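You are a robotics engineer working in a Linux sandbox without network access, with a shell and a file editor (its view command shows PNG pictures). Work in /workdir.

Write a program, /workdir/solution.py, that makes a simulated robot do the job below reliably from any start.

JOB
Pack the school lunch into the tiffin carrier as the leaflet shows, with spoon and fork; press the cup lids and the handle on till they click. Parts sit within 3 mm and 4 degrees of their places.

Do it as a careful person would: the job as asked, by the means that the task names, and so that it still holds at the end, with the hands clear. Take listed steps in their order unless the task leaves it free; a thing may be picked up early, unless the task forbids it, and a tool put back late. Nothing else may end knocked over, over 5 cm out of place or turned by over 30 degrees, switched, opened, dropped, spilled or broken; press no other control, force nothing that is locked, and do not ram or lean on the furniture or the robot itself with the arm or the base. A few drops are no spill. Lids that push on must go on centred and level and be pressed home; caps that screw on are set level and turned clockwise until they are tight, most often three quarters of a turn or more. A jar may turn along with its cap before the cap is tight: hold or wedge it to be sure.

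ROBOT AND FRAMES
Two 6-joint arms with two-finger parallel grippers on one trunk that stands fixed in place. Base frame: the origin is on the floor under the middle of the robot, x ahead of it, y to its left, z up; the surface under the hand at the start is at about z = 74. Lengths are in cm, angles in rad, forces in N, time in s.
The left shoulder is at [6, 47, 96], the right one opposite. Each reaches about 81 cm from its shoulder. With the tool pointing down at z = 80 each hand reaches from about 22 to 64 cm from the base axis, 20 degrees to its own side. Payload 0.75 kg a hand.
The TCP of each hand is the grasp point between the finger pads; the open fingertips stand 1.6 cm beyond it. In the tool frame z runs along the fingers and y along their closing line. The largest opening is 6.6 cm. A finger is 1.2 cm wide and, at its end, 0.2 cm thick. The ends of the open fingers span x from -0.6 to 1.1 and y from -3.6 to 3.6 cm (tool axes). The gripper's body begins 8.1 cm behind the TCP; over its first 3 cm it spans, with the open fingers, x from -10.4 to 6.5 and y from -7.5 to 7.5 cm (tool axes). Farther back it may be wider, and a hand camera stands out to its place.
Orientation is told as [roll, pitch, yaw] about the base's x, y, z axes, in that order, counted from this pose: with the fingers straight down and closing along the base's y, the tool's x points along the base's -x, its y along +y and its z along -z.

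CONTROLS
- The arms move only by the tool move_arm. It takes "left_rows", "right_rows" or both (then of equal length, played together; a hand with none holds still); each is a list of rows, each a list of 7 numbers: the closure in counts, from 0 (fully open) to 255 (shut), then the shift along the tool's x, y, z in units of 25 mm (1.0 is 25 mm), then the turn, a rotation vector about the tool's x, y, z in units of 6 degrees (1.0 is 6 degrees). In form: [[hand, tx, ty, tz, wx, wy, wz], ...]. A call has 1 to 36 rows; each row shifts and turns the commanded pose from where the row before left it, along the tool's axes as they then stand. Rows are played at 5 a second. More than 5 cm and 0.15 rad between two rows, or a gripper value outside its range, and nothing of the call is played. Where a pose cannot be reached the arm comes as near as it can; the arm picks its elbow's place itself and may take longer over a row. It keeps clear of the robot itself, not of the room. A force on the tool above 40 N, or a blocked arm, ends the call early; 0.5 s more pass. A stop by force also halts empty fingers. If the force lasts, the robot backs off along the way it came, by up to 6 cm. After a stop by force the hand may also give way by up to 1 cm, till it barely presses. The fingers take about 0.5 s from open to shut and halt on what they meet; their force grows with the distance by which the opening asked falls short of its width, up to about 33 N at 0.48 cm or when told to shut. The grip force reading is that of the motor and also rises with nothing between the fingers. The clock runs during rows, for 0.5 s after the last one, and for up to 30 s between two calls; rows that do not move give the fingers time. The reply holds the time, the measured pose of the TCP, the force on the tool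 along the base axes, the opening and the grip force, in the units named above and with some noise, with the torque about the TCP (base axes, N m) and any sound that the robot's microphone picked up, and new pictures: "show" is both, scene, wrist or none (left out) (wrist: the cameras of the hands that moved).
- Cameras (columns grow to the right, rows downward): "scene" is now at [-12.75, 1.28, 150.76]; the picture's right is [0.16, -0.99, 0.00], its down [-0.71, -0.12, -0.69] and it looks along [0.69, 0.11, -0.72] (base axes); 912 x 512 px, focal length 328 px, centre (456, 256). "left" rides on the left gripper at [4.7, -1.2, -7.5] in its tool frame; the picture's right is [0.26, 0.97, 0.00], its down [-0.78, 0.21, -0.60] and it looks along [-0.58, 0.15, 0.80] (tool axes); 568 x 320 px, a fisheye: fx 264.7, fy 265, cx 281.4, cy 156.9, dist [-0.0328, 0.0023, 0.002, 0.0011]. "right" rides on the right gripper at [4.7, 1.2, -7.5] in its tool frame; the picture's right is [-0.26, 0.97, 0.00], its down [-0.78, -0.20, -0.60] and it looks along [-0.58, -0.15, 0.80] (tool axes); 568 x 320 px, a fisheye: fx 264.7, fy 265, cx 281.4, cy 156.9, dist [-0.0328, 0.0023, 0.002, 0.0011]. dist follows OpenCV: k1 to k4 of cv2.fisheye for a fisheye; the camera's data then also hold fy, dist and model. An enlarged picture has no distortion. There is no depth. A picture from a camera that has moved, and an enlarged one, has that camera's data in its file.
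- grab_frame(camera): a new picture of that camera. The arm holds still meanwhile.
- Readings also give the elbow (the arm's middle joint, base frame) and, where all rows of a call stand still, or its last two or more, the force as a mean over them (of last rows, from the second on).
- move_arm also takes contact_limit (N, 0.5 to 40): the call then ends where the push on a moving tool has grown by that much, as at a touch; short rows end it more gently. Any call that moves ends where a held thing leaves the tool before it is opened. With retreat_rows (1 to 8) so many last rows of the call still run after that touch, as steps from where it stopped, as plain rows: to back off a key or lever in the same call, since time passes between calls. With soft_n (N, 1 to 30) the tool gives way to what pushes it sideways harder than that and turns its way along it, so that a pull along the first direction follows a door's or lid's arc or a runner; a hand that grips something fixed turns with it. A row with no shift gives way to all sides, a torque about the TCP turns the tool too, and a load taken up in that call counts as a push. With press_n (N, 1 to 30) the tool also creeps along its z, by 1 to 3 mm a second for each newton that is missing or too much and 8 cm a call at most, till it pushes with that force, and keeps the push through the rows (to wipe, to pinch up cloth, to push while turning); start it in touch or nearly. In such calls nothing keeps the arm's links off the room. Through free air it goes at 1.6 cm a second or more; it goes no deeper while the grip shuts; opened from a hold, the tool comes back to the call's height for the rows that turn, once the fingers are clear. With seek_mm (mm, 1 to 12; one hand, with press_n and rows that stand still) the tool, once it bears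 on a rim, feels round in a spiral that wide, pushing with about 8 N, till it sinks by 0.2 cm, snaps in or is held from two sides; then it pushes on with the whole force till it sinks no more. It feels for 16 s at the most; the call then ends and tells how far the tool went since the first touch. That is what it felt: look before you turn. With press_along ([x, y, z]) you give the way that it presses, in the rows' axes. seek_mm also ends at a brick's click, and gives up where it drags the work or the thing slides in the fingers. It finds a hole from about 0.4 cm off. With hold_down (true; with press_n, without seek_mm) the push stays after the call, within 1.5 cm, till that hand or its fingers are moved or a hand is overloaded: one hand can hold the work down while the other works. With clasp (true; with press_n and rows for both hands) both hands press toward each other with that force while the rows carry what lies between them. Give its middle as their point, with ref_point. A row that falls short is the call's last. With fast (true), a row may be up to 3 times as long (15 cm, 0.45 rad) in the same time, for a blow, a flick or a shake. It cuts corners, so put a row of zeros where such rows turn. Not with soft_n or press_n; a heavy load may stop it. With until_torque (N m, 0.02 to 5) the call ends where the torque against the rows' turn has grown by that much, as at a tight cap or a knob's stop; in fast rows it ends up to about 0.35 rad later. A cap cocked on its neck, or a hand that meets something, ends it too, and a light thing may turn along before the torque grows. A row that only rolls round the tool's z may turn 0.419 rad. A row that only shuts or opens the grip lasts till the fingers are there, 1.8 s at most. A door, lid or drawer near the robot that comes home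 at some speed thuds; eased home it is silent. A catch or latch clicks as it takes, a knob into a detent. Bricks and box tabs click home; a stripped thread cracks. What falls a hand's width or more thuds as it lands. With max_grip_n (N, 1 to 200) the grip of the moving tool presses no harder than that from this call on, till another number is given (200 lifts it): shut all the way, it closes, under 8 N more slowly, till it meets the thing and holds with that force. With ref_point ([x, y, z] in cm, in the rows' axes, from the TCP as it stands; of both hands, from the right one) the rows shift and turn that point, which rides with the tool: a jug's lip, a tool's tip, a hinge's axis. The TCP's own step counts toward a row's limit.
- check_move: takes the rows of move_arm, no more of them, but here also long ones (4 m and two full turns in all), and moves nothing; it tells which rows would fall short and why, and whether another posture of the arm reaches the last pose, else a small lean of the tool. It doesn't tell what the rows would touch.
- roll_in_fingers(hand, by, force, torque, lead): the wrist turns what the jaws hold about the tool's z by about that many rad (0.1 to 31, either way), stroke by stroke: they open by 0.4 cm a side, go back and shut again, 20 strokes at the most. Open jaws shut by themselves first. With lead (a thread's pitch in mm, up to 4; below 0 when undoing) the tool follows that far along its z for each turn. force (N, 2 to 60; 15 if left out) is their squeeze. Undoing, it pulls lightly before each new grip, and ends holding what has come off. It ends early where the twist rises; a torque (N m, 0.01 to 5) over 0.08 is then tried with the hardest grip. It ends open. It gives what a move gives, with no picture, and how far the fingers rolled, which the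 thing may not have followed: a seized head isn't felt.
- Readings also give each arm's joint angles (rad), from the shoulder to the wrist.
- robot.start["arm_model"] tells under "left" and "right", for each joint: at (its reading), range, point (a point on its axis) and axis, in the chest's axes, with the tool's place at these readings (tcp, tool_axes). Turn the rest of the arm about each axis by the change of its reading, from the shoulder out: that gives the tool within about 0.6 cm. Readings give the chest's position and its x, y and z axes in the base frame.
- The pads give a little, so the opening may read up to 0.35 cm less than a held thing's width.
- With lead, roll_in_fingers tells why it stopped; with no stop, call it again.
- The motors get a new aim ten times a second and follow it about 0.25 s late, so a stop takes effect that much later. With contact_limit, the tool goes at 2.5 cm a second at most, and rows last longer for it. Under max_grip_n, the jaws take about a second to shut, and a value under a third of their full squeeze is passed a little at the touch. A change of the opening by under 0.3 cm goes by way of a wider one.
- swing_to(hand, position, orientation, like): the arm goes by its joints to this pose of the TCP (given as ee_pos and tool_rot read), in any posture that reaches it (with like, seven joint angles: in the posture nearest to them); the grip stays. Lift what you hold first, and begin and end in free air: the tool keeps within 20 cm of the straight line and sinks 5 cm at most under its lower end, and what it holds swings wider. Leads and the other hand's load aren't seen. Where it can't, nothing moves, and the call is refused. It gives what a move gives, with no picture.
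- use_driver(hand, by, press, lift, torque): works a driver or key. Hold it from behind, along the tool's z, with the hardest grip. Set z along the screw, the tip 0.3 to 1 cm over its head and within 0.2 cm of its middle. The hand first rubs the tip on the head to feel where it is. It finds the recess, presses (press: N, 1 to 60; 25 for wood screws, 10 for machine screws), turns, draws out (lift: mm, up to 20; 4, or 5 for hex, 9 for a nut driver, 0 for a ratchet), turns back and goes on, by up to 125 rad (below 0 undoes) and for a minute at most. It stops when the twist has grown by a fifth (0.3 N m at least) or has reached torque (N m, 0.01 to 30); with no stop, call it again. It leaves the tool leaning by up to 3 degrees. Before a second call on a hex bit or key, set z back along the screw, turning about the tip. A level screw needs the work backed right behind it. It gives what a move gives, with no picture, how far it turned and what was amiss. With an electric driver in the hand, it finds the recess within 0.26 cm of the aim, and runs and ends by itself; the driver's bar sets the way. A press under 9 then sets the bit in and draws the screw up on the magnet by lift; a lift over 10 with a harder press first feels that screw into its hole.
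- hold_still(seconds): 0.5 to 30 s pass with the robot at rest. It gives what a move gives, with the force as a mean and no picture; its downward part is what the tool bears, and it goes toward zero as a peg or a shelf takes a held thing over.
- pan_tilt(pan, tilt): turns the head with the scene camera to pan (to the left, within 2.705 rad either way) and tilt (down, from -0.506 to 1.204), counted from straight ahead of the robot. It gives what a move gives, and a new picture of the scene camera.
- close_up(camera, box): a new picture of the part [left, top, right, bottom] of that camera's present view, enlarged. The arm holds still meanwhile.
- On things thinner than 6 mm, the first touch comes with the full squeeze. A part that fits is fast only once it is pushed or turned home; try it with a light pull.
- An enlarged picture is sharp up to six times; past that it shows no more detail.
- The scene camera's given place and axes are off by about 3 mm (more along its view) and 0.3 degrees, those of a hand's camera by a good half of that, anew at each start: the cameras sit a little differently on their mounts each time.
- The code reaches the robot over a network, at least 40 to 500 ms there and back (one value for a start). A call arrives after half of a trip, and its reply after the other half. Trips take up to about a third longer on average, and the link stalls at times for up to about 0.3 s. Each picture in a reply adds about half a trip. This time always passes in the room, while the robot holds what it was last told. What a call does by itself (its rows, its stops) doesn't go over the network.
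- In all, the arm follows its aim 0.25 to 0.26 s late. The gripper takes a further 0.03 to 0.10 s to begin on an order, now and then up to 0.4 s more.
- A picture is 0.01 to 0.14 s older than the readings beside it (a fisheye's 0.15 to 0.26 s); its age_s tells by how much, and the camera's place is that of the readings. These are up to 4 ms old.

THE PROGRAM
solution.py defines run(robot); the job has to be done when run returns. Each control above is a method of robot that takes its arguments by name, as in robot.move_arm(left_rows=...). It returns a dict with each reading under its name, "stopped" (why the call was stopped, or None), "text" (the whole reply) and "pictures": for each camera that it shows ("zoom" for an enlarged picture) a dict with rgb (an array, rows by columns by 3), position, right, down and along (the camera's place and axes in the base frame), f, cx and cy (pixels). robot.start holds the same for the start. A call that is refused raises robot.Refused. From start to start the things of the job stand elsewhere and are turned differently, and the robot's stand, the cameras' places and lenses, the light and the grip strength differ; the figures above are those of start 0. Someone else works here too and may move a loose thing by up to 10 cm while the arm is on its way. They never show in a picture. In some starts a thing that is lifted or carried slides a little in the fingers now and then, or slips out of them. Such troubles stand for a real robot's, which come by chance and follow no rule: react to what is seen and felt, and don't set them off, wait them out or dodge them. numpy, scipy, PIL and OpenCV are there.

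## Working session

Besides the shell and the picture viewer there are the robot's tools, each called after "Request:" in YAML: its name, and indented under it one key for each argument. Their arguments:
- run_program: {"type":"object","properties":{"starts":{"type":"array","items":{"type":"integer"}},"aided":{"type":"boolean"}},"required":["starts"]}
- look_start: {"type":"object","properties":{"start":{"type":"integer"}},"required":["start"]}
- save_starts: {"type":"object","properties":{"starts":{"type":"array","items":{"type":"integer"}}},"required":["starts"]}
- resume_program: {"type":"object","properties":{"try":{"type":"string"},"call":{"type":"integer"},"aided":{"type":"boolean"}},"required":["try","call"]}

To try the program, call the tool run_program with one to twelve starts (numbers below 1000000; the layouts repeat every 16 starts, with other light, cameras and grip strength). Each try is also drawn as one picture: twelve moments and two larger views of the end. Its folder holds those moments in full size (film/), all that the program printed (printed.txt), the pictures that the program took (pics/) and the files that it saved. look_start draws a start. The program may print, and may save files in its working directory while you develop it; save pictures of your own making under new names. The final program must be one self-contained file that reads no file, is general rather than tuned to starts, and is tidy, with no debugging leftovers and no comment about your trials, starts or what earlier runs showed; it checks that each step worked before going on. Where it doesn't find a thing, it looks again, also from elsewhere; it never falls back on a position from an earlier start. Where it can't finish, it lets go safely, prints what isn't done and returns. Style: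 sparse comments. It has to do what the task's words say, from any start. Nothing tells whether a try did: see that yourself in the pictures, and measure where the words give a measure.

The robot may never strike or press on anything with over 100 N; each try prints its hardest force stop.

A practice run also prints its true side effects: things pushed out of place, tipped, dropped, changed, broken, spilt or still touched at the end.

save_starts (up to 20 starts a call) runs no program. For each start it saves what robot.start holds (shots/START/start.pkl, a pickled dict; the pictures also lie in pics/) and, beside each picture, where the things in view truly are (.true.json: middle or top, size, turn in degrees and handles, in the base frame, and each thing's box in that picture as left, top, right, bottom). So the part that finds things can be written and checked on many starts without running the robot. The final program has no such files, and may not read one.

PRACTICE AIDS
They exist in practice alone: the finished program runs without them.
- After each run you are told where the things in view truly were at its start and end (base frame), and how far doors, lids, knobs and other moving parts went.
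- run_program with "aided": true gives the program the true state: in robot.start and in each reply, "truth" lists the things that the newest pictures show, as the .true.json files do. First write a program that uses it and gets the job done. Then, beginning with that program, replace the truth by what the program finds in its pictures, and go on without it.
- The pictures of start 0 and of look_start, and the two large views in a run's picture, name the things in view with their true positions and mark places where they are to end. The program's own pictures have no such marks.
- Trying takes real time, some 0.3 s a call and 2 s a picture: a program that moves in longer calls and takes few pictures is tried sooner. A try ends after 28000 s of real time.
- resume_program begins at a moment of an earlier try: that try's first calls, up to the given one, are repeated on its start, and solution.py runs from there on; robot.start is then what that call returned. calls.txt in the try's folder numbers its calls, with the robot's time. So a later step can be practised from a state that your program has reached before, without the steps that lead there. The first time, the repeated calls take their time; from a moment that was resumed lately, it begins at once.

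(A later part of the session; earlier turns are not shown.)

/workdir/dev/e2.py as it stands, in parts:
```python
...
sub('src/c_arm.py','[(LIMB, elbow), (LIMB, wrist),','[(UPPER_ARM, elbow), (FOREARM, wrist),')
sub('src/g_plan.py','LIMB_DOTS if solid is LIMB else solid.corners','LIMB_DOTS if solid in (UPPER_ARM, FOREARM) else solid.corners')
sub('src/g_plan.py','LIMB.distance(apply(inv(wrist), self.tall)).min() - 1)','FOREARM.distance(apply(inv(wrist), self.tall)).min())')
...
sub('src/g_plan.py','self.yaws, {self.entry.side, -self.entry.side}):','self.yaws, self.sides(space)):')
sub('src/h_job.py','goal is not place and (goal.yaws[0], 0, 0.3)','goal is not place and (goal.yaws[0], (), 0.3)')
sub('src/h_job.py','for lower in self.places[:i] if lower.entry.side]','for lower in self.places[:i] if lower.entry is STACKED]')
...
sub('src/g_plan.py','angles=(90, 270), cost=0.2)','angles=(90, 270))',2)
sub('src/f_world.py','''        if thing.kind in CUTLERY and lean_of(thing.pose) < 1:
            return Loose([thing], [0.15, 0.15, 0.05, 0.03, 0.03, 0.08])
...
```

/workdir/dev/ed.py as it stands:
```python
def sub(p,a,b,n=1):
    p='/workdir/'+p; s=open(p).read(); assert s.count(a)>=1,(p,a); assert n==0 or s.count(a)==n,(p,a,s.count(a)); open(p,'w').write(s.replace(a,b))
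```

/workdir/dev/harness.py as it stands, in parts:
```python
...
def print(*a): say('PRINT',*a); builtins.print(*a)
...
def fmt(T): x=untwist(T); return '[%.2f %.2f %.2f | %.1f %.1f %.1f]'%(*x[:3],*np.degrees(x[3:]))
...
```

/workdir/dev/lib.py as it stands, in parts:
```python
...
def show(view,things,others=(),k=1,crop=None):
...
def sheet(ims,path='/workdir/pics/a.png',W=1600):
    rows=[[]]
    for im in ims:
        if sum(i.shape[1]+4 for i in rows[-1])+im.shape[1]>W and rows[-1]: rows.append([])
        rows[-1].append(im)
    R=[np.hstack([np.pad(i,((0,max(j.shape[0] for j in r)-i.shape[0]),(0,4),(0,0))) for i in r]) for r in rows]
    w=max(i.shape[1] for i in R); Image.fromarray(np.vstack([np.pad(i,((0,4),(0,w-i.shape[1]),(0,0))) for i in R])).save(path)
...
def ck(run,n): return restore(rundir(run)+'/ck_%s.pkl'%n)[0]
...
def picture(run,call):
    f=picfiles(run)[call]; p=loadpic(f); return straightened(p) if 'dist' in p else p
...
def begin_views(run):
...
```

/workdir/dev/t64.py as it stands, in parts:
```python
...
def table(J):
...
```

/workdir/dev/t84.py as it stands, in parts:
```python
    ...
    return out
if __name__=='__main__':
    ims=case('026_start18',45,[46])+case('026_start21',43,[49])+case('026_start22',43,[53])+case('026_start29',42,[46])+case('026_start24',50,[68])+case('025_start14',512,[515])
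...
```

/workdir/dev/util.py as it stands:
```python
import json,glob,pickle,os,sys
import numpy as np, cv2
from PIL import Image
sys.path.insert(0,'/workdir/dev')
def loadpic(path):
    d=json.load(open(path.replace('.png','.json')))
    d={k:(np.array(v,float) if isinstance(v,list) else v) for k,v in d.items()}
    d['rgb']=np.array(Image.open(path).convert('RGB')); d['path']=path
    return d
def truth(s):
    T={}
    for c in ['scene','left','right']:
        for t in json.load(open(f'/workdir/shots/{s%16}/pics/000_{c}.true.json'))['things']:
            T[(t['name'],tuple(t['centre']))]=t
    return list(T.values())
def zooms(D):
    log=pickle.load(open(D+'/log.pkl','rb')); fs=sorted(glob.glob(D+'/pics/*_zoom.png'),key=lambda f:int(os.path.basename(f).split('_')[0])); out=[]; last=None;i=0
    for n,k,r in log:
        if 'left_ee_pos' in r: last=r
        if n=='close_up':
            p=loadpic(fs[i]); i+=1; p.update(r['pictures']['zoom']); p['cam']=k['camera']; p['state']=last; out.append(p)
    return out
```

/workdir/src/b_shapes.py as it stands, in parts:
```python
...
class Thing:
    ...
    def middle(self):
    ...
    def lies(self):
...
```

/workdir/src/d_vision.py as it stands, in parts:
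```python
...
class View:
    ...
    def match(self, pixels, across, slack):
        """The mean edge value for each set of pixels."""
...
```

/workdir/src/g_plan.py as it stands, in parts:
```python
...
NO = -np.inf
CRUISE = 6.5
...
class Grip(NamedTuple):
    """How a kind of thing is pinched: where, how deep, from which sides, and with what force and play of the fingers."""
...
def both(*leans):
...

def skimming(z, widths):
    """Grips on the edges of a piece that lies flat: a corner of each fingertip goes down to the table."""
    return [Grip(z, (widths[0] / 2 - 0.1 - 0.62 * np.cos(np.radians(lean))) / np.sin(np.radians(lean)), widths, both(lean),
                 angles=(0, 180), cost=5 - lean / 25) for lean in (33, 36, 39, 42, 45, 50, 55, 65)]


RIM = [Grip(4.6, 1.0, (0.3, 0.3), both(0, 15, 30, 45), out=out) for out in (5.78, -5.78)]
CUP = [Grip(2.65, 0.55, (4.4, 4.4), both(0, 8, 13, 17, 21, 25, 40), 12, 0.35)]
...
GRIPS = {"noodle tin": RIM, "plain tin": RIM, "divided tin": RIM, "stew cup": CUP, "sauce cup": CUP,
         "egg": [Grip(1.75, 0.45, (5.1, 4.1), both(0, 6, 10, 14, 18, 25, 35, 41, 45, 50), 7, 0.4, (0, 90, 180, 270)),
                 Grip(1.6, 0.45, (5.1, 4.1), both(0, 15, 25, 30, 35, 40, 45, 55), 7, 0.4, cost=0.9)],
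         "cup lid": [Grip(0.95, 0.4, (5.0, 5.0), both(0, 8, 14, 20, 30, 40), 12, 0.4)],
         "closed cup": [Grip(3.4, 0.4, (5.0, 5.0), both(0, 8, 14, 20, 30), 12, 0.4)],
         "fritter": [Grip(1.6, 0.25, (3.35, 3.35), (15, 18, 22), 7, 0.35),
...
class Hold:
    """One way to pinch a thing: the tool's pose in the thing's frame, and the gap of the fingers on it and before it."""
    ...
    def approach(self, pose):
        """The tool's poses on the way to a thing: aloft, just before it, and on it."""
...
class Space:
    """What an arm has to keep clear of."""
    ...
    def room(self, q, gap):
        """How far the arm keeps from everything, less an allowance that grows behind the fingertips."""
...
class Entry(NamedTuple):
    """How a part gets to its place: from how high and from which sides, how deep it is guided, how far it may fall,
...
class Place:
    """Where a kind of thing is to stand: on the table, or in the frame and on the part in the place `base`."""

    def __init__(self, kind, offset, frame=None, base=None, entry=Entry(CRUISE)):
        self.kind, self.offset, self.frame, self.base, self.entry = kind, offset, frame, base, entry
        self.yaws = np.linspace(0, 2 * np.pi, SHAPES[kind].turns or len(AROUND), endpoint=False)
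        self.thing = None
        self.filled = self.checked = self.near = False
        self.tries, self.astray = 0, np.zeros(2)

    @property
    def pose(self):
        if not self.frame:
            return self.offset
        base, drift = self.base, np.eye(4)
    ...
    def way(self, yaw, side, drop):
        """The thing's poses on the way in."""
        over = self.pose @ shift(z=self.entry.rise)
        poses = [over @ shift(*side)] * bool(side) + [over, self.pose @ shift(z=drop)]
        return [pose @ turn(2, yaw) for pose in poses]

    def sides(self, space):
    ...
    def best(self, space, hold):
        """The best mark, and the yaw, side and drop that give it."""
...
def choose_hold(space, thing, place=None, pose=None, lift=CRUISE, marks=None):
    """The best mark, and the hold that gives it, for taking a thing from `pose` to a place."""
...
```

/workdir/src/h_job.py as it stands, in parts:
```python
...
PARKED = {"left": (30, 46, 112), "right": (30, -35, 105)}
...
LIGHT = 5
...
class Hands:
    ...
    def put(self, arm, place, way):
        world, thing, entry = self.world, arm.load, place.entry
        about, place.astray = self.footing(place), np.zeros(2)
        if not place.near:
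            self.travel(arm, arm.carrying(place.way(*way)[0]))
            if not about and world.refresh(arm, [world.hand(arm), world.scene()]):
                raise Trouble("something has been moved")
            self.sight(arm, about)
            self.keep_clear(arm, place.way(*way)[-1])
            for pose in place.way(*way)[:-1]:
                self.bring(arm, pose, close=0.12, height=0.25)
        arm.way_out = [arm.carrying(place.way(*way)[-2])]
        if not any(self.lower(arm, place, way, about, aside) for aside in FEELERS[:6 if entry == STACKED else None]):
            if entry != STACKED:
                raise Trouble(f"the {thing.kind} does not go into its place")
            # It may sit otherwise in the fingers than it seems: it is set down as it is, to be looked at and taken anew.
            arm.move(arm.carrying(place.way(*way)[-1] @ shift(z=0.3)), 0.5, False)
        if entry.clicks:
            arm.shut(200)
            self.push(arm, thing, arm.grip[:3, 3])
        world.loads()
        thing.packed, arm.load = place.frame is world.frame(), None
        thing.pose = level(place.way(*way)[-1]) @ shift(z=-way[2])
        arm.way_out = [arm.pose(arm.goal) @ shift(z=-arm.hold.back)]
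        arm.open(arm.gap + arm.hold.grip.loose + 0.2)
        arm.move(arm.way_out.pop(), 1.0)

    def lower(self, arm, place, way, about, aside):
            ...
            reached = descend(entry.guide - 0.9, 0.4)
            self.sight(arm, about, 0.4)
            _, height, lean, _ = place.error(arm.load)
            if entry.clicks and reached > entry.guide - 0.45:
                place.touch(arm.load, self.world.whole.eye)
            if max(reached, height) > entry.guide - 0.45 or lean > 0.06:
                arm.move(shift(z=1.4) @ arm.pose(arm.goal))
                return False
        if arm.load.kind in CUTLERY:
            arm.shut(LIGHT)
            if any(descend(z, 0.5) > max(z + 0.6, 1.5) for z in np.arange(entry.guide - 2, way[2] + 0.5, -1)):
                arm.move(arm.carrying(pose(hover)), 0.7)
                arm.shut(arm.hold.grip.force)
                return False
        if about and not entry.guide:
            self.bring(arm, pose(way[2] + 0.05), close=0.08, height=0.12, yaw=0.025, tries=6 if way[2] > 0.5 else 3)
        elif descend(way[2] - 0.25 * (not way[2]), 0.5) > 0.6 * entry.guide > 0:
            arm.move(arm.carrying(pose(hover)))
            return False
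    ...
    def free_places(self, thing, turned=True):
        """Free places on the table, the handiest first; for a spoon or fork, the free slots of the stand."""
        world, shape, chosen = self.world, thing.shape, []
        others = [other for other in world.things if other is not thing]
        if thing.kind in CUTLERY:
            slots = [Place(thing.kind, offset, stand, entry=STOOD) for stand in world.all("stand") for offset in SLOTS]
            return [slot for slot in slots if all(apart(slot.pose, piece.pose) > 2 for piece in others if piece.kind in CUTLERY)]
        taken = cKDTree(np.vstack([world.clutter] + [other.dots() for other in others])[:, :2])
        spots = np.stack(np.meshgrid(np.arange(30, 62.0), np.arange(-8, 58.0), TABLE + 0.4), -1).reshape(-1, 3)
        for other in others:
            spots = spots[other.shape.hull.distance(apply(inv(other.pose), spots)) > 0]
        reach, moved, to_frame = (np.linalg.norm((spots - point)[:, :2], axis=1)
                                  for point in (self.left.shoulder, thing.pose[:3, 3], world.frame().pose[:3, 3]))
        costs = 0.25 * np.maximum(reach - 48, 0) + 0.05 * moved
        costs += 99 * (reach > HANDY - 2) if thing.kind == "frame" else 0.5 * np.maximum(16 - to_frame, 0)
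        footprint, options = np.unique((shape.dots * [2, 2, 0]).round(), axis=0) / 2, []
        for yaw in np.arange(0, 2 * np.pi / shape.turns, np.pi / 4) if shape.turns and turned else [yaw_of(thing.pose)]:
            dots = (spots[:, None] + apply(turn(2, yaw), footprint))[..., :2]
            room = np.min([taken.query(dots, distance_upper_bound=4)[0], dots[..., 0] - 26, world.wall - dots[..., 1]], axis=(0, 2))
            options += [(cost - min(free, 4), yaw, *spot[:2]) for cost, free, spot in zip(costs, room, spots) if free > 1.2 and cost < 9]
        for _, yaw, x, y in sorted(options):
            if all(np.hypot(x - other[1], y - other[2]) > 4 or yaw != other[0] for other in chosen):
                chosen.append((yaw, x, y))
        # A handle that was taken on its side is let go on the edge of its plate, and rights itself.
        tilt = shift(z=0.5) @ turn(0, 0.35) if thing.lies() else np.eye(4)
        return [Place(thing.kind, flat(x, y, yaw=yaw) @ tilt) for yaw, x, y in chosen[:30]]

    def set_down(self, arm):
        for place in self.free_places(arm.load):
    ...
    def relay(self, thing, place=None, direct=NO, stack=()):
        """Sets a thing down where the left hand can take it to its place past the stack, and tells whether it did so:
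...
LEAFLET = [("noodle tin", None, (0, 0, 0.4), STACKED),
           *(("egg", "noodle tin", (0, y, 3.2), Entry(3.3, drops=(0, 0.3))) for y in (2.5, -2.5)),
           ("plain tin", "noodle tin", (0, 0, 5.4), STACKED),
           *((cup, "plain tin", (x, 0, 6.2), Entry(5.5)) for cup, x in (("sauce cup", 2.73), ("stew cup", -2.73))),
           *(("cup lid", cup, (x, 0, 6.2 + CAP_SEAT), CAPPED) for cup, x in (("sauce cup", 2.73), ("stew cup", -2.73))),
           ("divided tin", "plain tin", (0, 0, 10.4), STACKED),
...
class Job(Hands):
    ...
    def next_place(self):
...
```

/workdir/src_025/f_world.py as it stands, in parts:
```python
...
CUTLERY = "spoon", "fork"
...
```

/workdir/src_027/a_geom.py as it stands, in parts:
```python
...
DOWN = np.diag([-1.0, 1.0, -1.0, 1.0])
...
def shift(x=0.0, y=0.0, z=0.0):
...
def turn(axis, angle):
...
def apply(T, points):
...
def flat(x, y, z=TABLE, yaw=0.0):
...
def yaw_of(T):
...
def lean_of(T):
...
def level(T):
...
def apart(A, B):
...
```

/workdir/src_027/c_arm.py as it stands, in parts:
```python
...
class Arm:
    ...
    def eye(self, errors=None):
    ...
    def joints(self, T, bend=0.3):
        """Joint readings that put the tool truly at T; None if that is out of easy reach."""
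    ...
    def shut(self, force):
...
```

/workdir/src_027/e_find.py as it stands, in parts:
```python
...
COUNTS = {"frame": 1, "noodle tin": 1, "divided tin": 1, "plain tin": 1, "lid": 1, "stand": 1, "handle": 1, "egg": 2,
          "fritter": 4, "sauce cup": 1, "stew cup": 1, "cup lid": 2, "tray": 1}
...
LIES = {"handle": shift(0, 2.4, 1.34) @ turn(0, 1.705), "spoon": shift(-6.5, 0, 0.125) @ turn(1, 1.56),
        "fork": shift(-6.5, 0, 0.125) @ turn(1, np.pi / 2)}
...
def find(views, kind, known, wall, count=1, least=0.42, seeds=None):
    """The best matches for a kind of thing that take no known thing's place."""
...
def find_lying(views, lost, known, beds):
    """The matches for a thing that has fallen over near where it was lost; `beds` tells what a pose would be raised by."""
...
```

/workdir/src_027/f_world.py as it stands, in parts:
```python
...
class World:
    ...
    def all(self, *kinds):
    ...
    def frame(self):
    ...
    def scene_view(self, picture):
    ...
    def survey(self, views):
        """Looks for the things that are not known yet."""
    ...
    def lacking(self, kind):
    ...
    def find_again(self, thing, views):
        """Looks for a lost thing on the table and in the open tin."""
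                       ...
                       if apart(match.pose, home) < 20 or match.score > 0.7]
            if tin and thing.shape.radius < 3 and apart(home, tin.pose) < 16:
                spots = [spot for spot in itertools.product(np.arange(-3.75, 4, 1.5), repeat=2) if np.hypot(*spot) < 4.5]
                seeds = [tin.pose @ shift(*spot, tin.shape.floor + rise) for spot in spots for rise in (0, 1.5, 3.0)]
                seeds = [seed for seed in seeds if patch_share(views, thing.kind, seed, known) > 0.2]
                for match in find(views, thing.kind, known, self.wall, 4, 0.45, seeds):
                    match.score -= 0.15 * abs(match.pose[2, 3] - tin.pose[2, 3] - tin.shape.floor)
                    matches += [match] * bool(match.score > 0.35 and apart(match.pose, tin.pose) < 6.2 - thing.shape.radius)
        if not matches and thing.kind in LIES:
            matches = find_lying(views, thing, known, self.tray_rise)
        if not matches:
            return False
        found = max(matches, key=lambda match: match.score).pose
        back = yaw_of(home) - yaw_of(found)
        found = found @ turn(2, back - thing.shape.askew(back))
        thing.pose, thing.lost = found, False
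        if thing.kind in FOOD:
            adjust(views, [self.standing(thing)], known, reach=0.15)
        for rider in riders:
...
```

```bash
cd /workdir/dev; cat t60.py; cat > t95.py <<'E'
from lib import *
for run in sys.argv[1:]:
    J,V=begin_views(run); W=J.world; old=list(W.things); W.things=[]; t0=time.time()
    W.survey([V[0]]); lack=[k for k in COUNTS if W.lacking(k)]
    sc={t.kind:t.score for t in W.things}
    for v in V[1:]: W.survey([v])
    bad=[]
    for t in W.things:
        d=min(apart(t.pose,o.pose) for o in old if o.kind==t.kind) if any(o.kind==t.kind for o in old) else 99
        if d>.7: bad.append('%s %.1f'%(t.kind,d))
    print(run,'lack0',lack,'lack',[k for k in COUNTS if W.lacking(k)],'bad',bad,' '.join('%s %.2f'%(k,sc.get(k,0)) for k in('frame','lid','handle')),'%.0fs'%(time.time()-t0),flush=True)
E
export OMP_NUM_THREADS=1 OPENBLAS_NUM_THREADS=1
(python3 t95.py 025_start10 025_start13 025_start14 025_start15 025_start2 025_start5 026_start17 026_start18 026_start21 > o1.txt 2>&1 &
python3 t95.py 026_start22 026_start24 026_start29 027_start33 027_start34 027_start35 027_start38 027_start40 027_start45 > o2.txt 2>&1; wait); sleep 5; cat o1.txt o2.txt
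```

```text
from lib import *
R={}
data=[]
for run in sys.argv[1:]:
    J,V=begin_views(run); W=J.world; stand=W.all('stand')[0]; others=[t for t in W.things if t is not stand]
    for w,l,h in itertools.product((2.35,2.5,2.65,2.8),(5.5,5.7),(3.6,3.8,4.0)):
        s=Shape(6,h,2); s.block(-w,w,-l,l,0,h,marked=(0,1)); t=Thing('stand',stand.pose); t.shape=s.finish()
        g=resting(t); adjust(V,[g],others,reach=.2); R.setdefault((w,l,h),[]).append(g.support)
for k,v in sorted(R.items(),key=lambda kv:-np.mean(kv[1]))[:8]: print(k,np.array(v))
print(R[2.35,5.5,3.6])
025_start10 lack0 [] lack [] bad ['spoon 6.4', 'fork 6.4'] frame 0.79 lid 0.88 handle 0.94 27s
025_start13 lack0 [] lack [] bad [] frame 0.84 lid 0.99 handle 0.90 16s
025_start14 lack0 [] lack [] bad ['spoon 6.5', 'fork 6.4'] frame 0.72 lid 0.94 handle 0.94 23s
025_start15 lack0 [] lack [] bad ['spoon 6.4', 'fork 6.6'] frame 0.78 lid 0.96 handle 0.98 21s
025_start2 lack0 [] lack [] bad [] frame 0.78 lid 0.91 handle 0.90 16s
025_start5 lack0 [] lack [] bad [] frame 0.84 lid 0.96 handle 0.97 25s
026_start17 lack0 [] lack [] bad [] frame 0.79 lid 0.90 handle 0.93 13s
026_start18 lack0 [] lack [] bad [] frame 0.84 lid 0.95 handle 0.95 22s
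026_start21 lack0 [] lack [] bad [] frame 0.86 lid 0.94 handle 0.96 22s
026_start22 lack0 [] lack [] bad [] frame 0.82 lid 0.88 handle 0.98 26s
026_start24 lack0 [] lack [] bad [] frame 0.89 lid 0.92 handle 0.95 17s
026_start29 lack0 [] lack [] bad [] frame 0.88 lid 0.98 handle 0.90 22s
027_start33 lack0 [] lack [] bad [] frame 0.78 lid 0.95 handle 0.96 22s
027_start34 lack0 [] lack [] bad [] frame 0.76 lid 0.97 handle 0.89 16s
027_start35 lack0 [] lack [] bad [] frame 0.75 lid 0.97 handle 0.87 24s
027_start38 lack0 [] lack [] bad ['spoon 6.4', 'fork 6.4'] frame 0.82 lid 0.94 handle 0.96 13s
027_start40 lack0 [] lack [] bad [] frame 0.85 lid 0.93 handle 0.95 22s
027_start45 lack0 [] lack [] bad [] frame 0.91 lid 0.91 handle 0.92 22s
```

```bash
cd /workdir/runs; grep -n -E "DROP|FIND|PRINT|CHECKPOINT|TAKE" 027_start33/log.txt | awk '$1+0>0' | tail -42 | cut -c1-200; echo; grep -n -E "DROP|FIND|PRINT|CHECKPOINT|TAKE" 027_start38/log.txt | tail -12 | cut -c1-200; echo;  grep -n -E "DROP|FIND|PRINT|CHECKPOINT|TAKE" 027_start45/log.txt | tail -14 | cut -c1-200
```

```text
344: 405  752.9 CHECKPOINT 405 done 10 cpu 249 02:10 MB 493
345: 405  752.9 TAKE left fritter [45.3 59.9 74. ] lean 15 w 3.4/5.2
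371: 429  811.2 CHECKPOINT 429 done 11 cpu 273 02:12 MB 493
372: 429  811.2 TAKE left fritter [42.38 24.35 74.  ] lean 15 w 3.4/5.2
399: 456  865.4 CHECKPOINT 456 done 12 cpu 291 02:14 MB 493
400: 456  865.4 TAKE left fritter [35.25 60.72 74.  ] lean 15 w 3.4/5.2
428: 482  913.1 CHECKPOINT 482 done 13 cpu 305 02:15 MB 493
429: 483  933.3 TAKE right lid [ 57.85 -10.95  74.  ] lean 40 w 2.6/4.4
448: 511  976.3 CHECKPOINT 511 done 13 cpu 324 02:17 MB 493
449: 511  976.3 TAKE left lid [34. 18. 74.] lean 0 w 2.6/4.4
475: 539 1012.0 CHECKPOINT 539 done 14 cpu 331 02:18 MB 493
476: 539 1012.0 TAKE left handle [43.94  6.87 73.98] lean 0 w 1.6/3.4
487: 555 1036.1 DROP handle [48.14  9.51 97.72]
488: 555 1036.1 PRINT Trying again: dropped on purpose.
490: 555 1036.1 CHECKPOINT 555 done 14 cpu 333 02:19 MB 493
491: 556 1036.1 FIND handle True [48.5   8.96 92.99] -> [46.3   8.48 74.  ]
492: 556 1036.1 TAKE left handle [46.3   8.48 74.  ] lean 0 w 1.6/3.4
499: 566 1051.1 PRINT Trying again: the handle is not between the fingers.
503: 569 1055.6 CHECKPOINT 569 done 14 cpu 338 02:20 MB 493
504: 569 1055.6 TAKE left handle [46.21  8.42 73.99] lean 0 w 1.6/3.4
512: 580 1073.8 PRINT Trying again: the handle is not between the fingers.
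516: 583 1079.1 CHECKPOINT 583 done 14 cpu 340 02:20 MB 493
517: 583 1079.1 TAKE left handle [45.97  8.35 74.01] lean 0 w 1.6/3.4
524: 592 1094.8 PRINT Trying again: the handle is not between the fingers.
528: 595 1099.7 CHECKPOINT 595 done 14 cpu 342 02:21 MB 493
529: 595 1099.7 TAKE left handle [45.97  8.37 74.  ] lean 0 w 1.6/3.4
536: 604 1115.4 PRINT Trying again: the handle is not between the fingers.
540: 607 1119.8 CHECKPOINT 607 done 14 cpu 344 02:21 MB 493
541: 607 1119.8 TAKE left handle [45.97  8.36 74.  ] lean 27 w 1.6/3.4
549: 616 1136.2 PRINT Trying again: the handle is not between the fingers.
553: 619 1141.0 CHECKPOINT 619 done 14 cpu 347 02:22 MB 493
554: 619 1141.0 TAKE left handle [46.17  8.47 74.  ] lean 27 w 1.6/3.4
558: 626 1149.2 PRINT Trying again: the handle is not where it was.
561: 628 1152.1 CHECKPOINT 628 done 14 cpu 349 02:22 MB 493
562: 629 1152.1 FIND handle False [46.19  8.44 73.99] -> [46.19  8.44 73.99]
563: 631 1174.2 FIND handle True [46.19  8.44 73.99] -> [46.16  8.38 74.  ]
564: 631 1174.2 TAKE left handle [46.16  8.38 74.  ] lean 27 w 1.6/3.4
566: 635 1185.5 FIND handle True [46.16  8.38 74.  ] -> [45.11  8.78 75.34]
567: 635 1185.5 PRINT Trying again: something has been moved.
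569: 635 1185.5 CHECKPOINT 635 done 14 cpu 397 02:24 MB 493
570: 635 1185.5 PRINT Stopping: the handle is out of reach
571: 636 1221.4 PRINT left: ['handle', 'spoon', 'fork']

452: 486 1042.6 FIND handle True [46.6  26.59 94.28] -> [46.59 26.79 74.  ]
453: 486 1042.6 TAKE left handle [46.59 26.79 74.  ] lean 37 w 1.6/3.4
483: 516 1090.2 CHECKPOINT 516 done 15 cpu 322 02:19 MB 478
484: 516 1090.2 TAKE left spoon [34.68 -8.16 74.61] lean 30 w 2.8/4.6
517: 555 1153.4 CHECKPOINT 555 done 16 cpu 330 02:21 MB 478
518: 555 1153.4 TAKE left fork [41.11 -8.34 74.6 ] lean 33 w 2.2/4.0
528: 573 1190.2 DROP fork [44.93 -2.66 94.84]
529: 573 1190.2 PRINT Trying again: dropped on purpose.
531: 573 1190.2 CHECKPOINT 573 done 16 cpu 337 02:22 MB 478
532: 574 1190.2 FIND fork True [44.74 -2.73 82.35] -> [45.58 -3.85 74.12]
533: 574 1190.2 PRINT Stopping: the fork is out of reach
534: 575 1211.9 PRINT left: ['fork']

434: 492 1137.3 TAKE left handle [36.73 24.27 73.99] lean 15 w 1.6/3.4
465: 530 1199.8 CHECKPOINT 530 done 15 cpu 294 02:21 MB 487
466: 530 1199.8 TAKE left spoon [35.88 -5.18 74.57] lean 15 w 0.5/2.3
470: 537 1217.0 PRINT Trying again: the spoon is not where it was.
473: 539 1221.7 CHECKPOINT 539 done 15 cpu 296 02:22 MB 487
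474: 540 1221.7 FIND spoon False [35.87 -5.01 74.61] -> [35.87 -5.01 74.61]
475: 542 1240.2 FIND spoon True [35.87 -5.01 74.61] -> [36.03 -5.16 74.61]
476: 542 1240.2 TAKE left spoon [36.03 -5.16 74.61] lean 30 w 0.5/2.3
487: 560 1275.0 DROP spoon [41.02  2.88 94.3 ]
488: 560 1275.0 PRINT Trying again: dropped on purpose.
490: 560 1275.0 CHECKPOINT 560 done 15 cpu 310 02:23 MB 487
491: 561 1275.0 FIND spoon True [39.19  5.81 82.47] -> [32.91  2.08 74.12]
492: 561 1275.0 PRINT Stopping: the spoon is out of reach
493: 562 1298.7 PRINT left: ['spoon', 'fork']
```

```bash
cd /workdir/dev; cat > t96.py <<'E'
from lib import *
ims=[]
for run,n,c,kind in (('027_start33',555,556,'handle'),('027_start38',573,574,'fork'),('027_start45',560,561,'spoon')):
    J=ck(run,n); W=J.world; t=W.all(kind)[0]
    v=W.scene_view(picture(run,c)); known=[o for o in W.things if o is not t]
    if kind=='handle':
        m=find([v],kind,known,W.wall,3,.45); print('upright',[(x.pose[:3,3],x.score) for x in m])
    t0=time.time(); m=find_lying([v],t,known,W.tray_rise); print(run,[(x.middle(),round(x.score,2)) for x in m],time.time()-t0)
    t.pose=max(m,key=lambda x:x.score).pose
    ims.append(show(v,[t]+W.all('frame','stand'),k=1))
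sheet(ims,W=1900)
E
export OMP_NUM_THREADS=1 OPENBLAS_NUM_THREADS=1; python3 t96.py
```

```text
upright []
027_start33 [(array([47.52,  9.21, 75.02]), np.float64(0.71))] 9.173742532730103
027_start38 [(array([47.9 , -9.92, 74.12]), np.float64(0.88)), (array([47.77, -9.61, 74.13]), np.float64(0.56))] 11.783522367477417
027_start45 [(array([38.77, -0.7 , 74.2 ]), np.float64(0.76))] 10.233193397521973
```

View /workdir/pics/a.png

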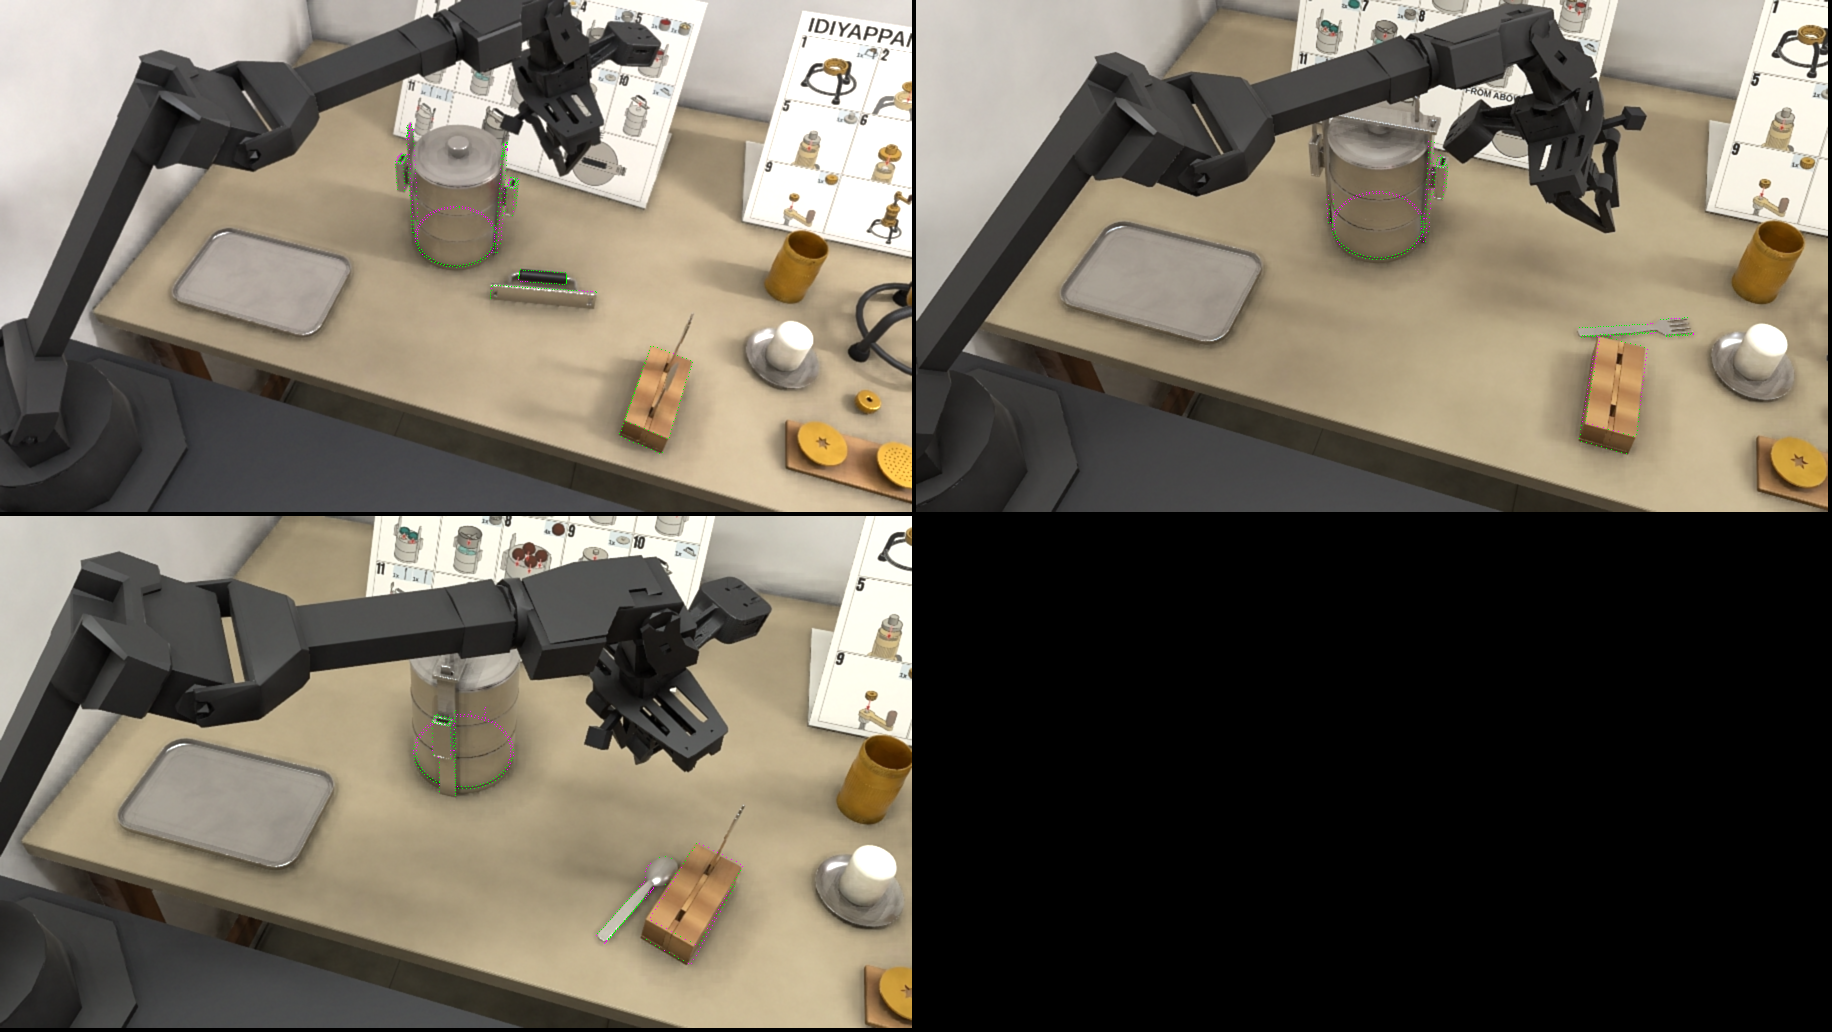

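```bash
cd /workdir; rm -rf src_028; cp -r src src_028; cat > /tmp/e1.py <<'E'
from ed import sub
sub('src/f_world.py','''        if not matches and thing.kind in LIES:
            matches = find_lying(views, thing, known, self.tray_rise)
''','''        if thing.kind in LIES and not any(match.score > 0.7 or thing.kind in CUTLERY for match in matches):
            matches += find_lying(views, thing, known, self.tray_rise)
''')
sub('src/g_plan.py','''def skimming(z, widths):
    """Grips on the edges of a piece that lies flat: a corner of each fingertip goes down to the table."""
    return [Grip(z, (widths[0] / 2 - 0.1 - 0.62 * np.cos(np.radians(lean))) / np.sin(np.radians(lean)), widths, both(lean),
                 angles=(0, 180), cost=5 - lean / 25) for lean in (33, 36, 39, 42, 45, 50, 55, 65)]
''','''def skimming(z, widths):
    """Grips on the edges of a piece that lies flat, at its head or its stem: a corner of each fingertip goes down to the table."""
    spots = [(z, widths, lean) for lean in (33, 36, 39, 42, 45, 50, 55, 65)]
    spots += [(z, (0.25, 1.1), lean) for z in (7.5, 4.5) for lean in (65, 80, 90, 100, 115)]
    return [Grip(z, (widths[0] / 2 - 0.1 - 0.62 * abs(np.cos(np.radians(lean)))) / np.sin(np.radians(lean)), widths, both(lean),
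                 angles=(0, 180), cost=1.5 + abs(90 - lean) / 25) for z, widths, lean in spots]
''')
sub('src/g_plan.py','''    """Where a kind of thing is to stand: on the table, or in the frame and on the part in the place `base`."""

    def __init__(self, kind, offset, frame=None, base=None, entry=Entry(CRUISE)):
        self.kind, self.offset, self.frame, self.base, self.entry = kind, offset, frame, base, entry
''','''    """Where a kind of thing is to stand: on the table, or in the frame and on the part in the place `base`.
    It is let go with the given tilt."""

    def __init__(self, kind, offset, frame=None, base=None, entry=Entry(CRUISE), tilt=np.eye(4)):
        self.kind, self.offset, self.frame, self.base, self.entry, self.tilt = kind, offset, frame, base, entry, tilt
''')
sub('src/g_plan.py','''        return [pose @ turn(2, yaw) for pose in poses]
''','''        return [pose @ turn(2, yaw) @ self.tilt for pose in poses]

    def rest(self, yaw=0.0):
        """The thing's pose once it has been let go."""
        return self.pose @ turn(2, yaw) @ (self.tilt if self.kind in CUTLERY else np.eye(4))
''')
sub('src/h_job.py','''        thing.pose = level(place.way(*way)[-1]) @ shift(z=-way[2])
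''','''        thing.pose = place.rest(way[0])
''')
sub('src/h_job.py','''        if arm.load.kind in CUTLERY:
            arm.shut(LIGHT)
''','''        if entry.guide > 2:
            arm.shut(LIGHT)
''')
sub('src/h_job.py','''for a spoon or fork, the free slots of the stand."""''','''for an upright spoon or fork, the free slots of the stand."""''')
sub('src/h_job.py','''        if thing.kind in CUTLERY:
            slots = [Place''','''        if thing.kind in CUTLERY and not thing.lies():
            slots = [Place''')
sub('src/h_job.py','''        footprint, options = np.unique((shape.dots * [2, 2, 0]).round(), axis=0) / 2, []
        for yaw in np.arange(0, 2 * np.pi / shape.turns, np.pi / 4) if shape.turns and turned else [yaw_of(thing.pose)]:
''','''        # A handle that was taken on its side is let go on the edge of its plate, and rights itself.
        tilt = LIES[thing.kind] if thing.kind in CUTLERY else shift(z=0.5) @ turn(0, 0.35) if thing.lies() else np.eye(4)
        footprint, options = np.unique((apply(tilt, shape.dots) * [2, 2, 0]).round(), axis=0) / 2, []
        for yaw in np.arange(0, 2 * np.pi / shape.turns, np.pi / 4) if shape.turns and turned else [yaw_of(thing.pose)]:
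''')
sub('src/h_job.py','''        # A handle that was taken on its side is let go on the edge of its plate, and rights itself.
        tilt = shift(z=0.5) @ turn(0, 0.35) if thing.lies() else np.eye(4)
        return [Place(thing.kind, flat(x, y, yaw=yaw) @ tilt) for yaw, x, y in chosen[:30]]
''','''        return [Place(thing.kind, flat(x, y, yaw=yaw), tilt=tilt) for yaw, x, y in chosen[:30]]
''')
E
cd dev; PYTHONPATH=. python3 /tmp/e1.py; cat ed.py; sed -n '/def relay/,/return True/p' ../src/h_job.py
```

```text
def sub(p,a,b,n=1):
    p='/workdir/'+p; s=open(p).read(); assert s.count(a)>=1,(p,a); assert n==0 or s.count(a)==n,(p,a,s.count(a)); open(p,'w').write(s.replace(a,b))
    def relay(self, thing, place=None, direct=NO, stack=()):
        """Sets a thing down where the left hand can take it to its place past the stack, and tells whether it did so:
        not if there is no way with a better mark than the direct one. A thing with no place isn't turned."""
        best, marks, later = (direct,), {}, Space(self.world, self.left, [thing], stack)
        takers = self.takers(thing) or self.takers(thing, give=0.3)
        for tried, stop in enumerate(self.free_places(thing, bool(place)) if takers else []):
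            stop.yaws = stop.yaws if place else [0]
            onward = choose_hold(later, thing, place, stop.pose, marks=marks)[0] if place else -0.2 * tried
            for space in takers if onward > best[0] else []:
                mark, hold = choose_hold(space, thing, stop)
                best = max(best, (mark + onward, space.arm, hold, stop), key=first)
            if tried >= (9 if thing.shape.turns else 2) and best[0] > NO:
                break
        if best[0] == direct:
            return False
        _, arm, hold, stop = best
        if arm is self.right:
            self.park(self.left)
        self.take(arm, thing, hold)
        way = self.way_in(arm, stop)
        if not way:
            raise Trouble(f"the {thing.kind} sits badly in the fingers")
        self.put(arm, stop, way)
        self.park(self.right)
        return True
```

```bash
cd /workdir; cat > /tmp/e1.py <<'E'
from ed import sub
sub('src/g_plan.py','pose @ turn(2, yaw) @ self.tilt for','pose @ self.tilt @ turn(2, yaw) for')
sub('src/g_plan.py','self.pose @ turn(2, yaw) @ (self.tilt if self.kind in CUTLERY else np.eye(4))','self.pose @ (self.tilt if self.kind in CUTLERY else np.eye(4)) @ turn(2, yaw)')
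sub('src/h_job.py','''        for yaw in np.arange(0, 2 * np.pi / shape.turns, np.pi / 4) if shape.turns and turned else [yaw_of(thing.pose)]:
''','''        turns = 1 if thing.lies() else shape.turns
        for yaw in np.arange(0, 2 * np.pi / turns, np.pi / 4) if turns and turned else [yaw_of(thing.pose)]:
''')
sub('src/h_job.py','choose_hold(later, thing, place, stop.pose, marks=marks)','choose_hold(later, thing, place, stop.rest(), marks=marks)')
E
cd dev; PYTHONPATH=. python3 /tmp/e1.py; cat > t97.py <<'E'
from lib import *
def fresh(J):
    "old checkpoints: new places"
    N=Job.__new__(Job); old=J.places; J.places=[]
    for (kind, base, offset, entry),o in zip(LEAFLET,old):
        base = next((place for place in J.places if place.kind == base), None)
        p=Place(kind, shift(*offset), o.frame, base, entry); p.thing,p.filled,p.checked,p.tries=o.thing,o.filled,o.checked,o.tries; J.places.append(p)
    return J
def dry(J):
    W=J.world
    for a in J.arms: q=a.joints(flat(*PARKED[a.side])@DOWN); a.goal=q; a.read_joints=(lambda q=q:q)
    def take(arm,thing,hold,*a): J.msg+='take %s z%.1f roll %.2f lean %.0f vert %.0f; '%(arm.side,hold.grip.z,hold.grip.roll,np.degrees(np.pi-lean_of(hold.tool)),np.degrees(np.pi-lean_of(thing.pose@hold.tool))); J.h=hold; J.t=thing
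    def put(arm,stop,way): J.t.pose=stop.rest(way[0]); J.msg+='put %s yaw %.0f; '%(stop.pose[:2,3],np.degrees(yaw_of(stop.pose)))
    J.take,J.put=take,put; J.way_in=lambda arm,stop:stop.best(Space(W,arm,[J.t]),J.h)[1]; J.park=lambda a:0; J.msg=''
def plan(J,t,P):
    W=J.world; J.msg=''; t0=time.time()
    m,h=choose_hold(Space(W,J.left,[t]),t,P) if t.kind!='handle' else (NO,None)
    if not h:
        ok=J.relay(t,P)
        if ok: m,h=choose_hold(Space(W,J.left,[t]),t,P)
    return J.msg+('then %.1f z%.1f lean %.0f'%(m,h.grip.z,np.degrees(np.pi-lean_of(h.tool))) if h else 'NONE')+' %.0fs'%(time.time()-t0)
if __name__=='__main__':
  for run,n,c,kind in (('027_start33',555,556,'handle'),('027_start38',573,574,'fork'),('027_start45',560,561,'spoon')):
    J=fresh(ck(run,n)); W=J.world; t=W.all(kind)[0]
    v=W.scene_view(picture(run,c)); print(W.find_again(t,[v]),t.middle())
    dry(J); print(run,plan(J,t,J.next_place()),flush=True)
E
export OMP_NUM_THREADS=1 OPENBLAS_NUM_THREADS=1; python3 t97.py
```

```text
True [47.52  9.21 75.02]
027_start33 NONE 1s
True [47.9  -9.92 74.12]
027_start38 take right z4.5 roll 0.00 lean 100 vert 10; put [35.  9.] yaw 90; then -4.8 z10.6 lean 36 18s
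True [38.77 -0.7  74.2 ]
027_start45 take left z4.5 roll 0.00 lean 100 vert 11; put [35.  9.] yaw -135; then -3.7 z10.2 lean 65 16s
```

```bash
cd /workdir/dev; cat > t98.py <<'E'
from t97 import *
J=fresh(ck('027_start33',555)); W=J.world; t=W.all('handle')[0]
v=W.scene_view(picture('027_start33',556)); W.find_again(t,[v]); dry(J); print(W.frame().pose[:3,3],fmt(t.pose))
for a in J.arms:
  S=Space(W,a,[t])
  for g in GRIPS['handle'][7:]:
    for lean in g.leans:
      for ang in g.angles:
        for play in (.55,1.8):
          h=Hold(g,lean,ang,play); A=h.approach(t.pose)
          if np.pi-lean_of(A[-1])>1.2: continue
          qs=[a.joints(T) for T in A]
          print(a.side,g.roll,lean,ang,play,'vert %.0f'%np.degrees(np.pi-lean_of(A[-1])),[None if q is None else round(S.room(q,h.wide),2) for q in qs])
E
export OMP_NUM_THREADS=1 OPENBLAS_NUM_THREADS=1; python3 t98.py | head -90
```

```text
[52.74 23.06 73.99] [45.20 8.68 75.34 | 67.8 84.9 74.2]
left 1.35 0 180 0.55 vert 20 [None, None, None]
left 1.35 0 180 1.8 vert 20 [None, None, None]
left 1.35 15 180 0.55 vert 25 [None, None, None]
left 1.35 15 180 1.8 vert 25 [None, None, None]
left 1.35 30 180 0.55 vert 36 [None, None, None]
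left 1.35 30 180 1.8 vert 36 [None, None, None]
left 1.35 -15 180 0.55 vert 25 [np.float64(-1.01), np.float64(-1.96), np.float32(-2.97)]
left 1.35 -15 180 1.8 vert 25 [np.float64(-1.01), np.float64(-1.96), np.float32(-2.97)]
left 1.35 -30 180 0.55 vert 36 [np.float64(-2.04), np.float64(-2.94), np.float32(-3.54)]
left 1.35 -30 180 1.8 vert 36 [np.float64(-2.04), np.float64(-2.94), np.float32(-3.54)]
left 1.45 0 180 0.55 vert 15 [None, None, None]
left 1.45 0 180 1.8 vert 15 [None, None, None]
left 1.45 15 180 0.55 vert 21 [None, None, None]
left 1.45 15 180 1.8 vert 21 [None, None, None]
left 1.45 30 180 0.55 vert 33 [None, None, None]
left 1.45 30 180 1.8 vert 33 [None, None, None]
left 1.45 -15 180 0.55 vert 21 [np.float64(-0.87), np.float64(-2.34), np.float32(-2.93)]
left 1.45 -15 180 1.8 vert 21 [np.float64(-0.98), np.float64(-2.34), np.float32(-2.93)]
left 1.45 -30 180 0.55 vert 33 [np.float64(-1.83), np.float64(-2.13), np.float64(-2.69)]
left 1.45 -30 180 1.8 vert 33 [np.float64(-1.83), np.float64(-2.13), np.float64(-2.69)]
left -1.35 0 0 0.55 vert 20 [None, None, None]
left -1.35 0 0 1.8 vert 20 [None, None, None]
left -1.35 15 0 0.55 vert 25 [np.float64(-2.06), np.float64(-2.13), np.float32(-3.03)]
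left -1.35 15 0 1.8 vert 25 [np.float64(-2.06), np.float64(-2.13), np.float32(-3.03)]
left -1.35 30 0 0.55 vert 36 [np.float64(-2.16), np.float64(-3.08), np.float32(-3.8)]
left -1.35 30 0 1.8 vert 36 [np.float64(-2.16), np.float64(-3.08), np.float32(-3.8)]
left -1.35 -15 0 0.55 vert 25 [None, None, None]
left -1.35 -15 0 1.8 vert 25 [None, None, None]
left -1.35 -30 0 0.55 vert 36 [None, None, None]
left -1.35 -30 0 1.8 vert 36 [None, None, None]
left -1.45 0 0 0.55 vert 15 [None, None, None]
left -1.45 0 0 1.8 vert 15 [None, None, None]
left -1.45 15 0 0.55 vert 21 [np.float64(-2.19), np.float64(-2.73), np.float32(-3.11)]
left -1.45 15 0 1.8 vert 21 [np.float64(-2.19), np.float64(-2.73), np.float32(-3.11)]
left -1.45 30 0 0.55 vert 33 [np.float64(-2.14), np.float64(-2.28), np.float64(-2.89)]
left -1.45 30 0 1.8 vert 33 [np.float64(-2.14), np.float64(-2.28), np.float64(-2.89)]
left -1.45 -15 0 0.55 vert 21 [None, None, None]
left -1.45 -15 0 1.8 vert 21 [None, None, None]
left -1.45 -30 0 0.55 vert 33 [None, None, None]
left -1.45 -30 0 1.8 vert 33 [None, None, None]
right 1.35 0 180 0.55 vert 20 [None, None, None]
right 1.35 0 180 1.8 vert 20 [None, None, None]
right 1.35 15 180 0.55 vert 25 [None, None, None]
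right 1.35 15 180 1.8 vert 25 [None, None, None]
right 1.35 30 180 0.55 vert 36 [None, None, None]
right 1.35 30 180 1.8 vert 36 [None, None, None]
right 1.35 -15 180 0.55 vert 25 [None, None, None]
right 1.35 -15 180 1.8 vert 25 [None, None, None]
right 1.35 -30 180 0.55 vert 36 [None, None, None]
right 1.35 -30 180 1.8 vert 36 [None, None, None]
right 1.45 0 180 0.55 vert 15 [None, None, None]
right 1.45 0 180 1.8 vert 15 [None, None, None]
right 1.45 15 180 0.55 vert 21 [None, None, None]
right 1.45 15 180 1.8 vert 21 [None, None, None]
right 1.45 30 180 0.55 vert 33 [None, None, None]
right 1.45 30 180 1.8 vert 33 [None, None, None]
right 1.45 -15 180 0.55 vert 21 [None, None, None]
right 1.45 -15 180 1.8 vert 21 [None, None, None]
right 1.45 -30 180 0.55 vert 33 [None, None, None]
right 1.45 -30 180 1.8 vert 33 [None, None, None]
right -1.35 0 0 0.55 vert 20 [None, None, None]
right -1.35 0 0 1.8 vert 20 [None, None, None]
right -1.35 15 0 0.55 vert 25 [None, None, None]
right -1.35 15 0 1.8 vert 25 [None, None, None]
right -1.35 30 0 0.55 vert 36 [None, None, None]
right -1.35 30 0 1.8 vert 36 [None, None, None]
right -1.35 -15 0 0.55 vert 25 [None, None, None]
right -1.35 -15 0 1.8 vert 25 [None, None, None]
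right -1.35 -30 0 0.55 vert 36 [None, None, None]
right -1.35 -30 0 1.8 vert 36 [None, None, None]
right -1.45 0 0 0.55 vert 15 [None, None, None]
right -1.45 0 0 1.8 vert 15 [None, None, None]
right -1.45 15 0 0.55 vert 21 [None, None, None]
right -1.45 15 0 1.8 vert 21 [None, None, None]
right -1.45 30 0 0.55 vert 33 [None, None, None]
right -1.45 30 0 1.8 vert 33 [None, None, None]
right -1.45 -15 0 0.55 vert 21 [None, None, None]
right -1.45 -15 0 1.8 vert 21 [None, None, None]
right -1.45 -30 0 0.55 vert 33 [None, None, None]
right -1.45 -30 0 1.8 vert 33 [None, None, None]
```

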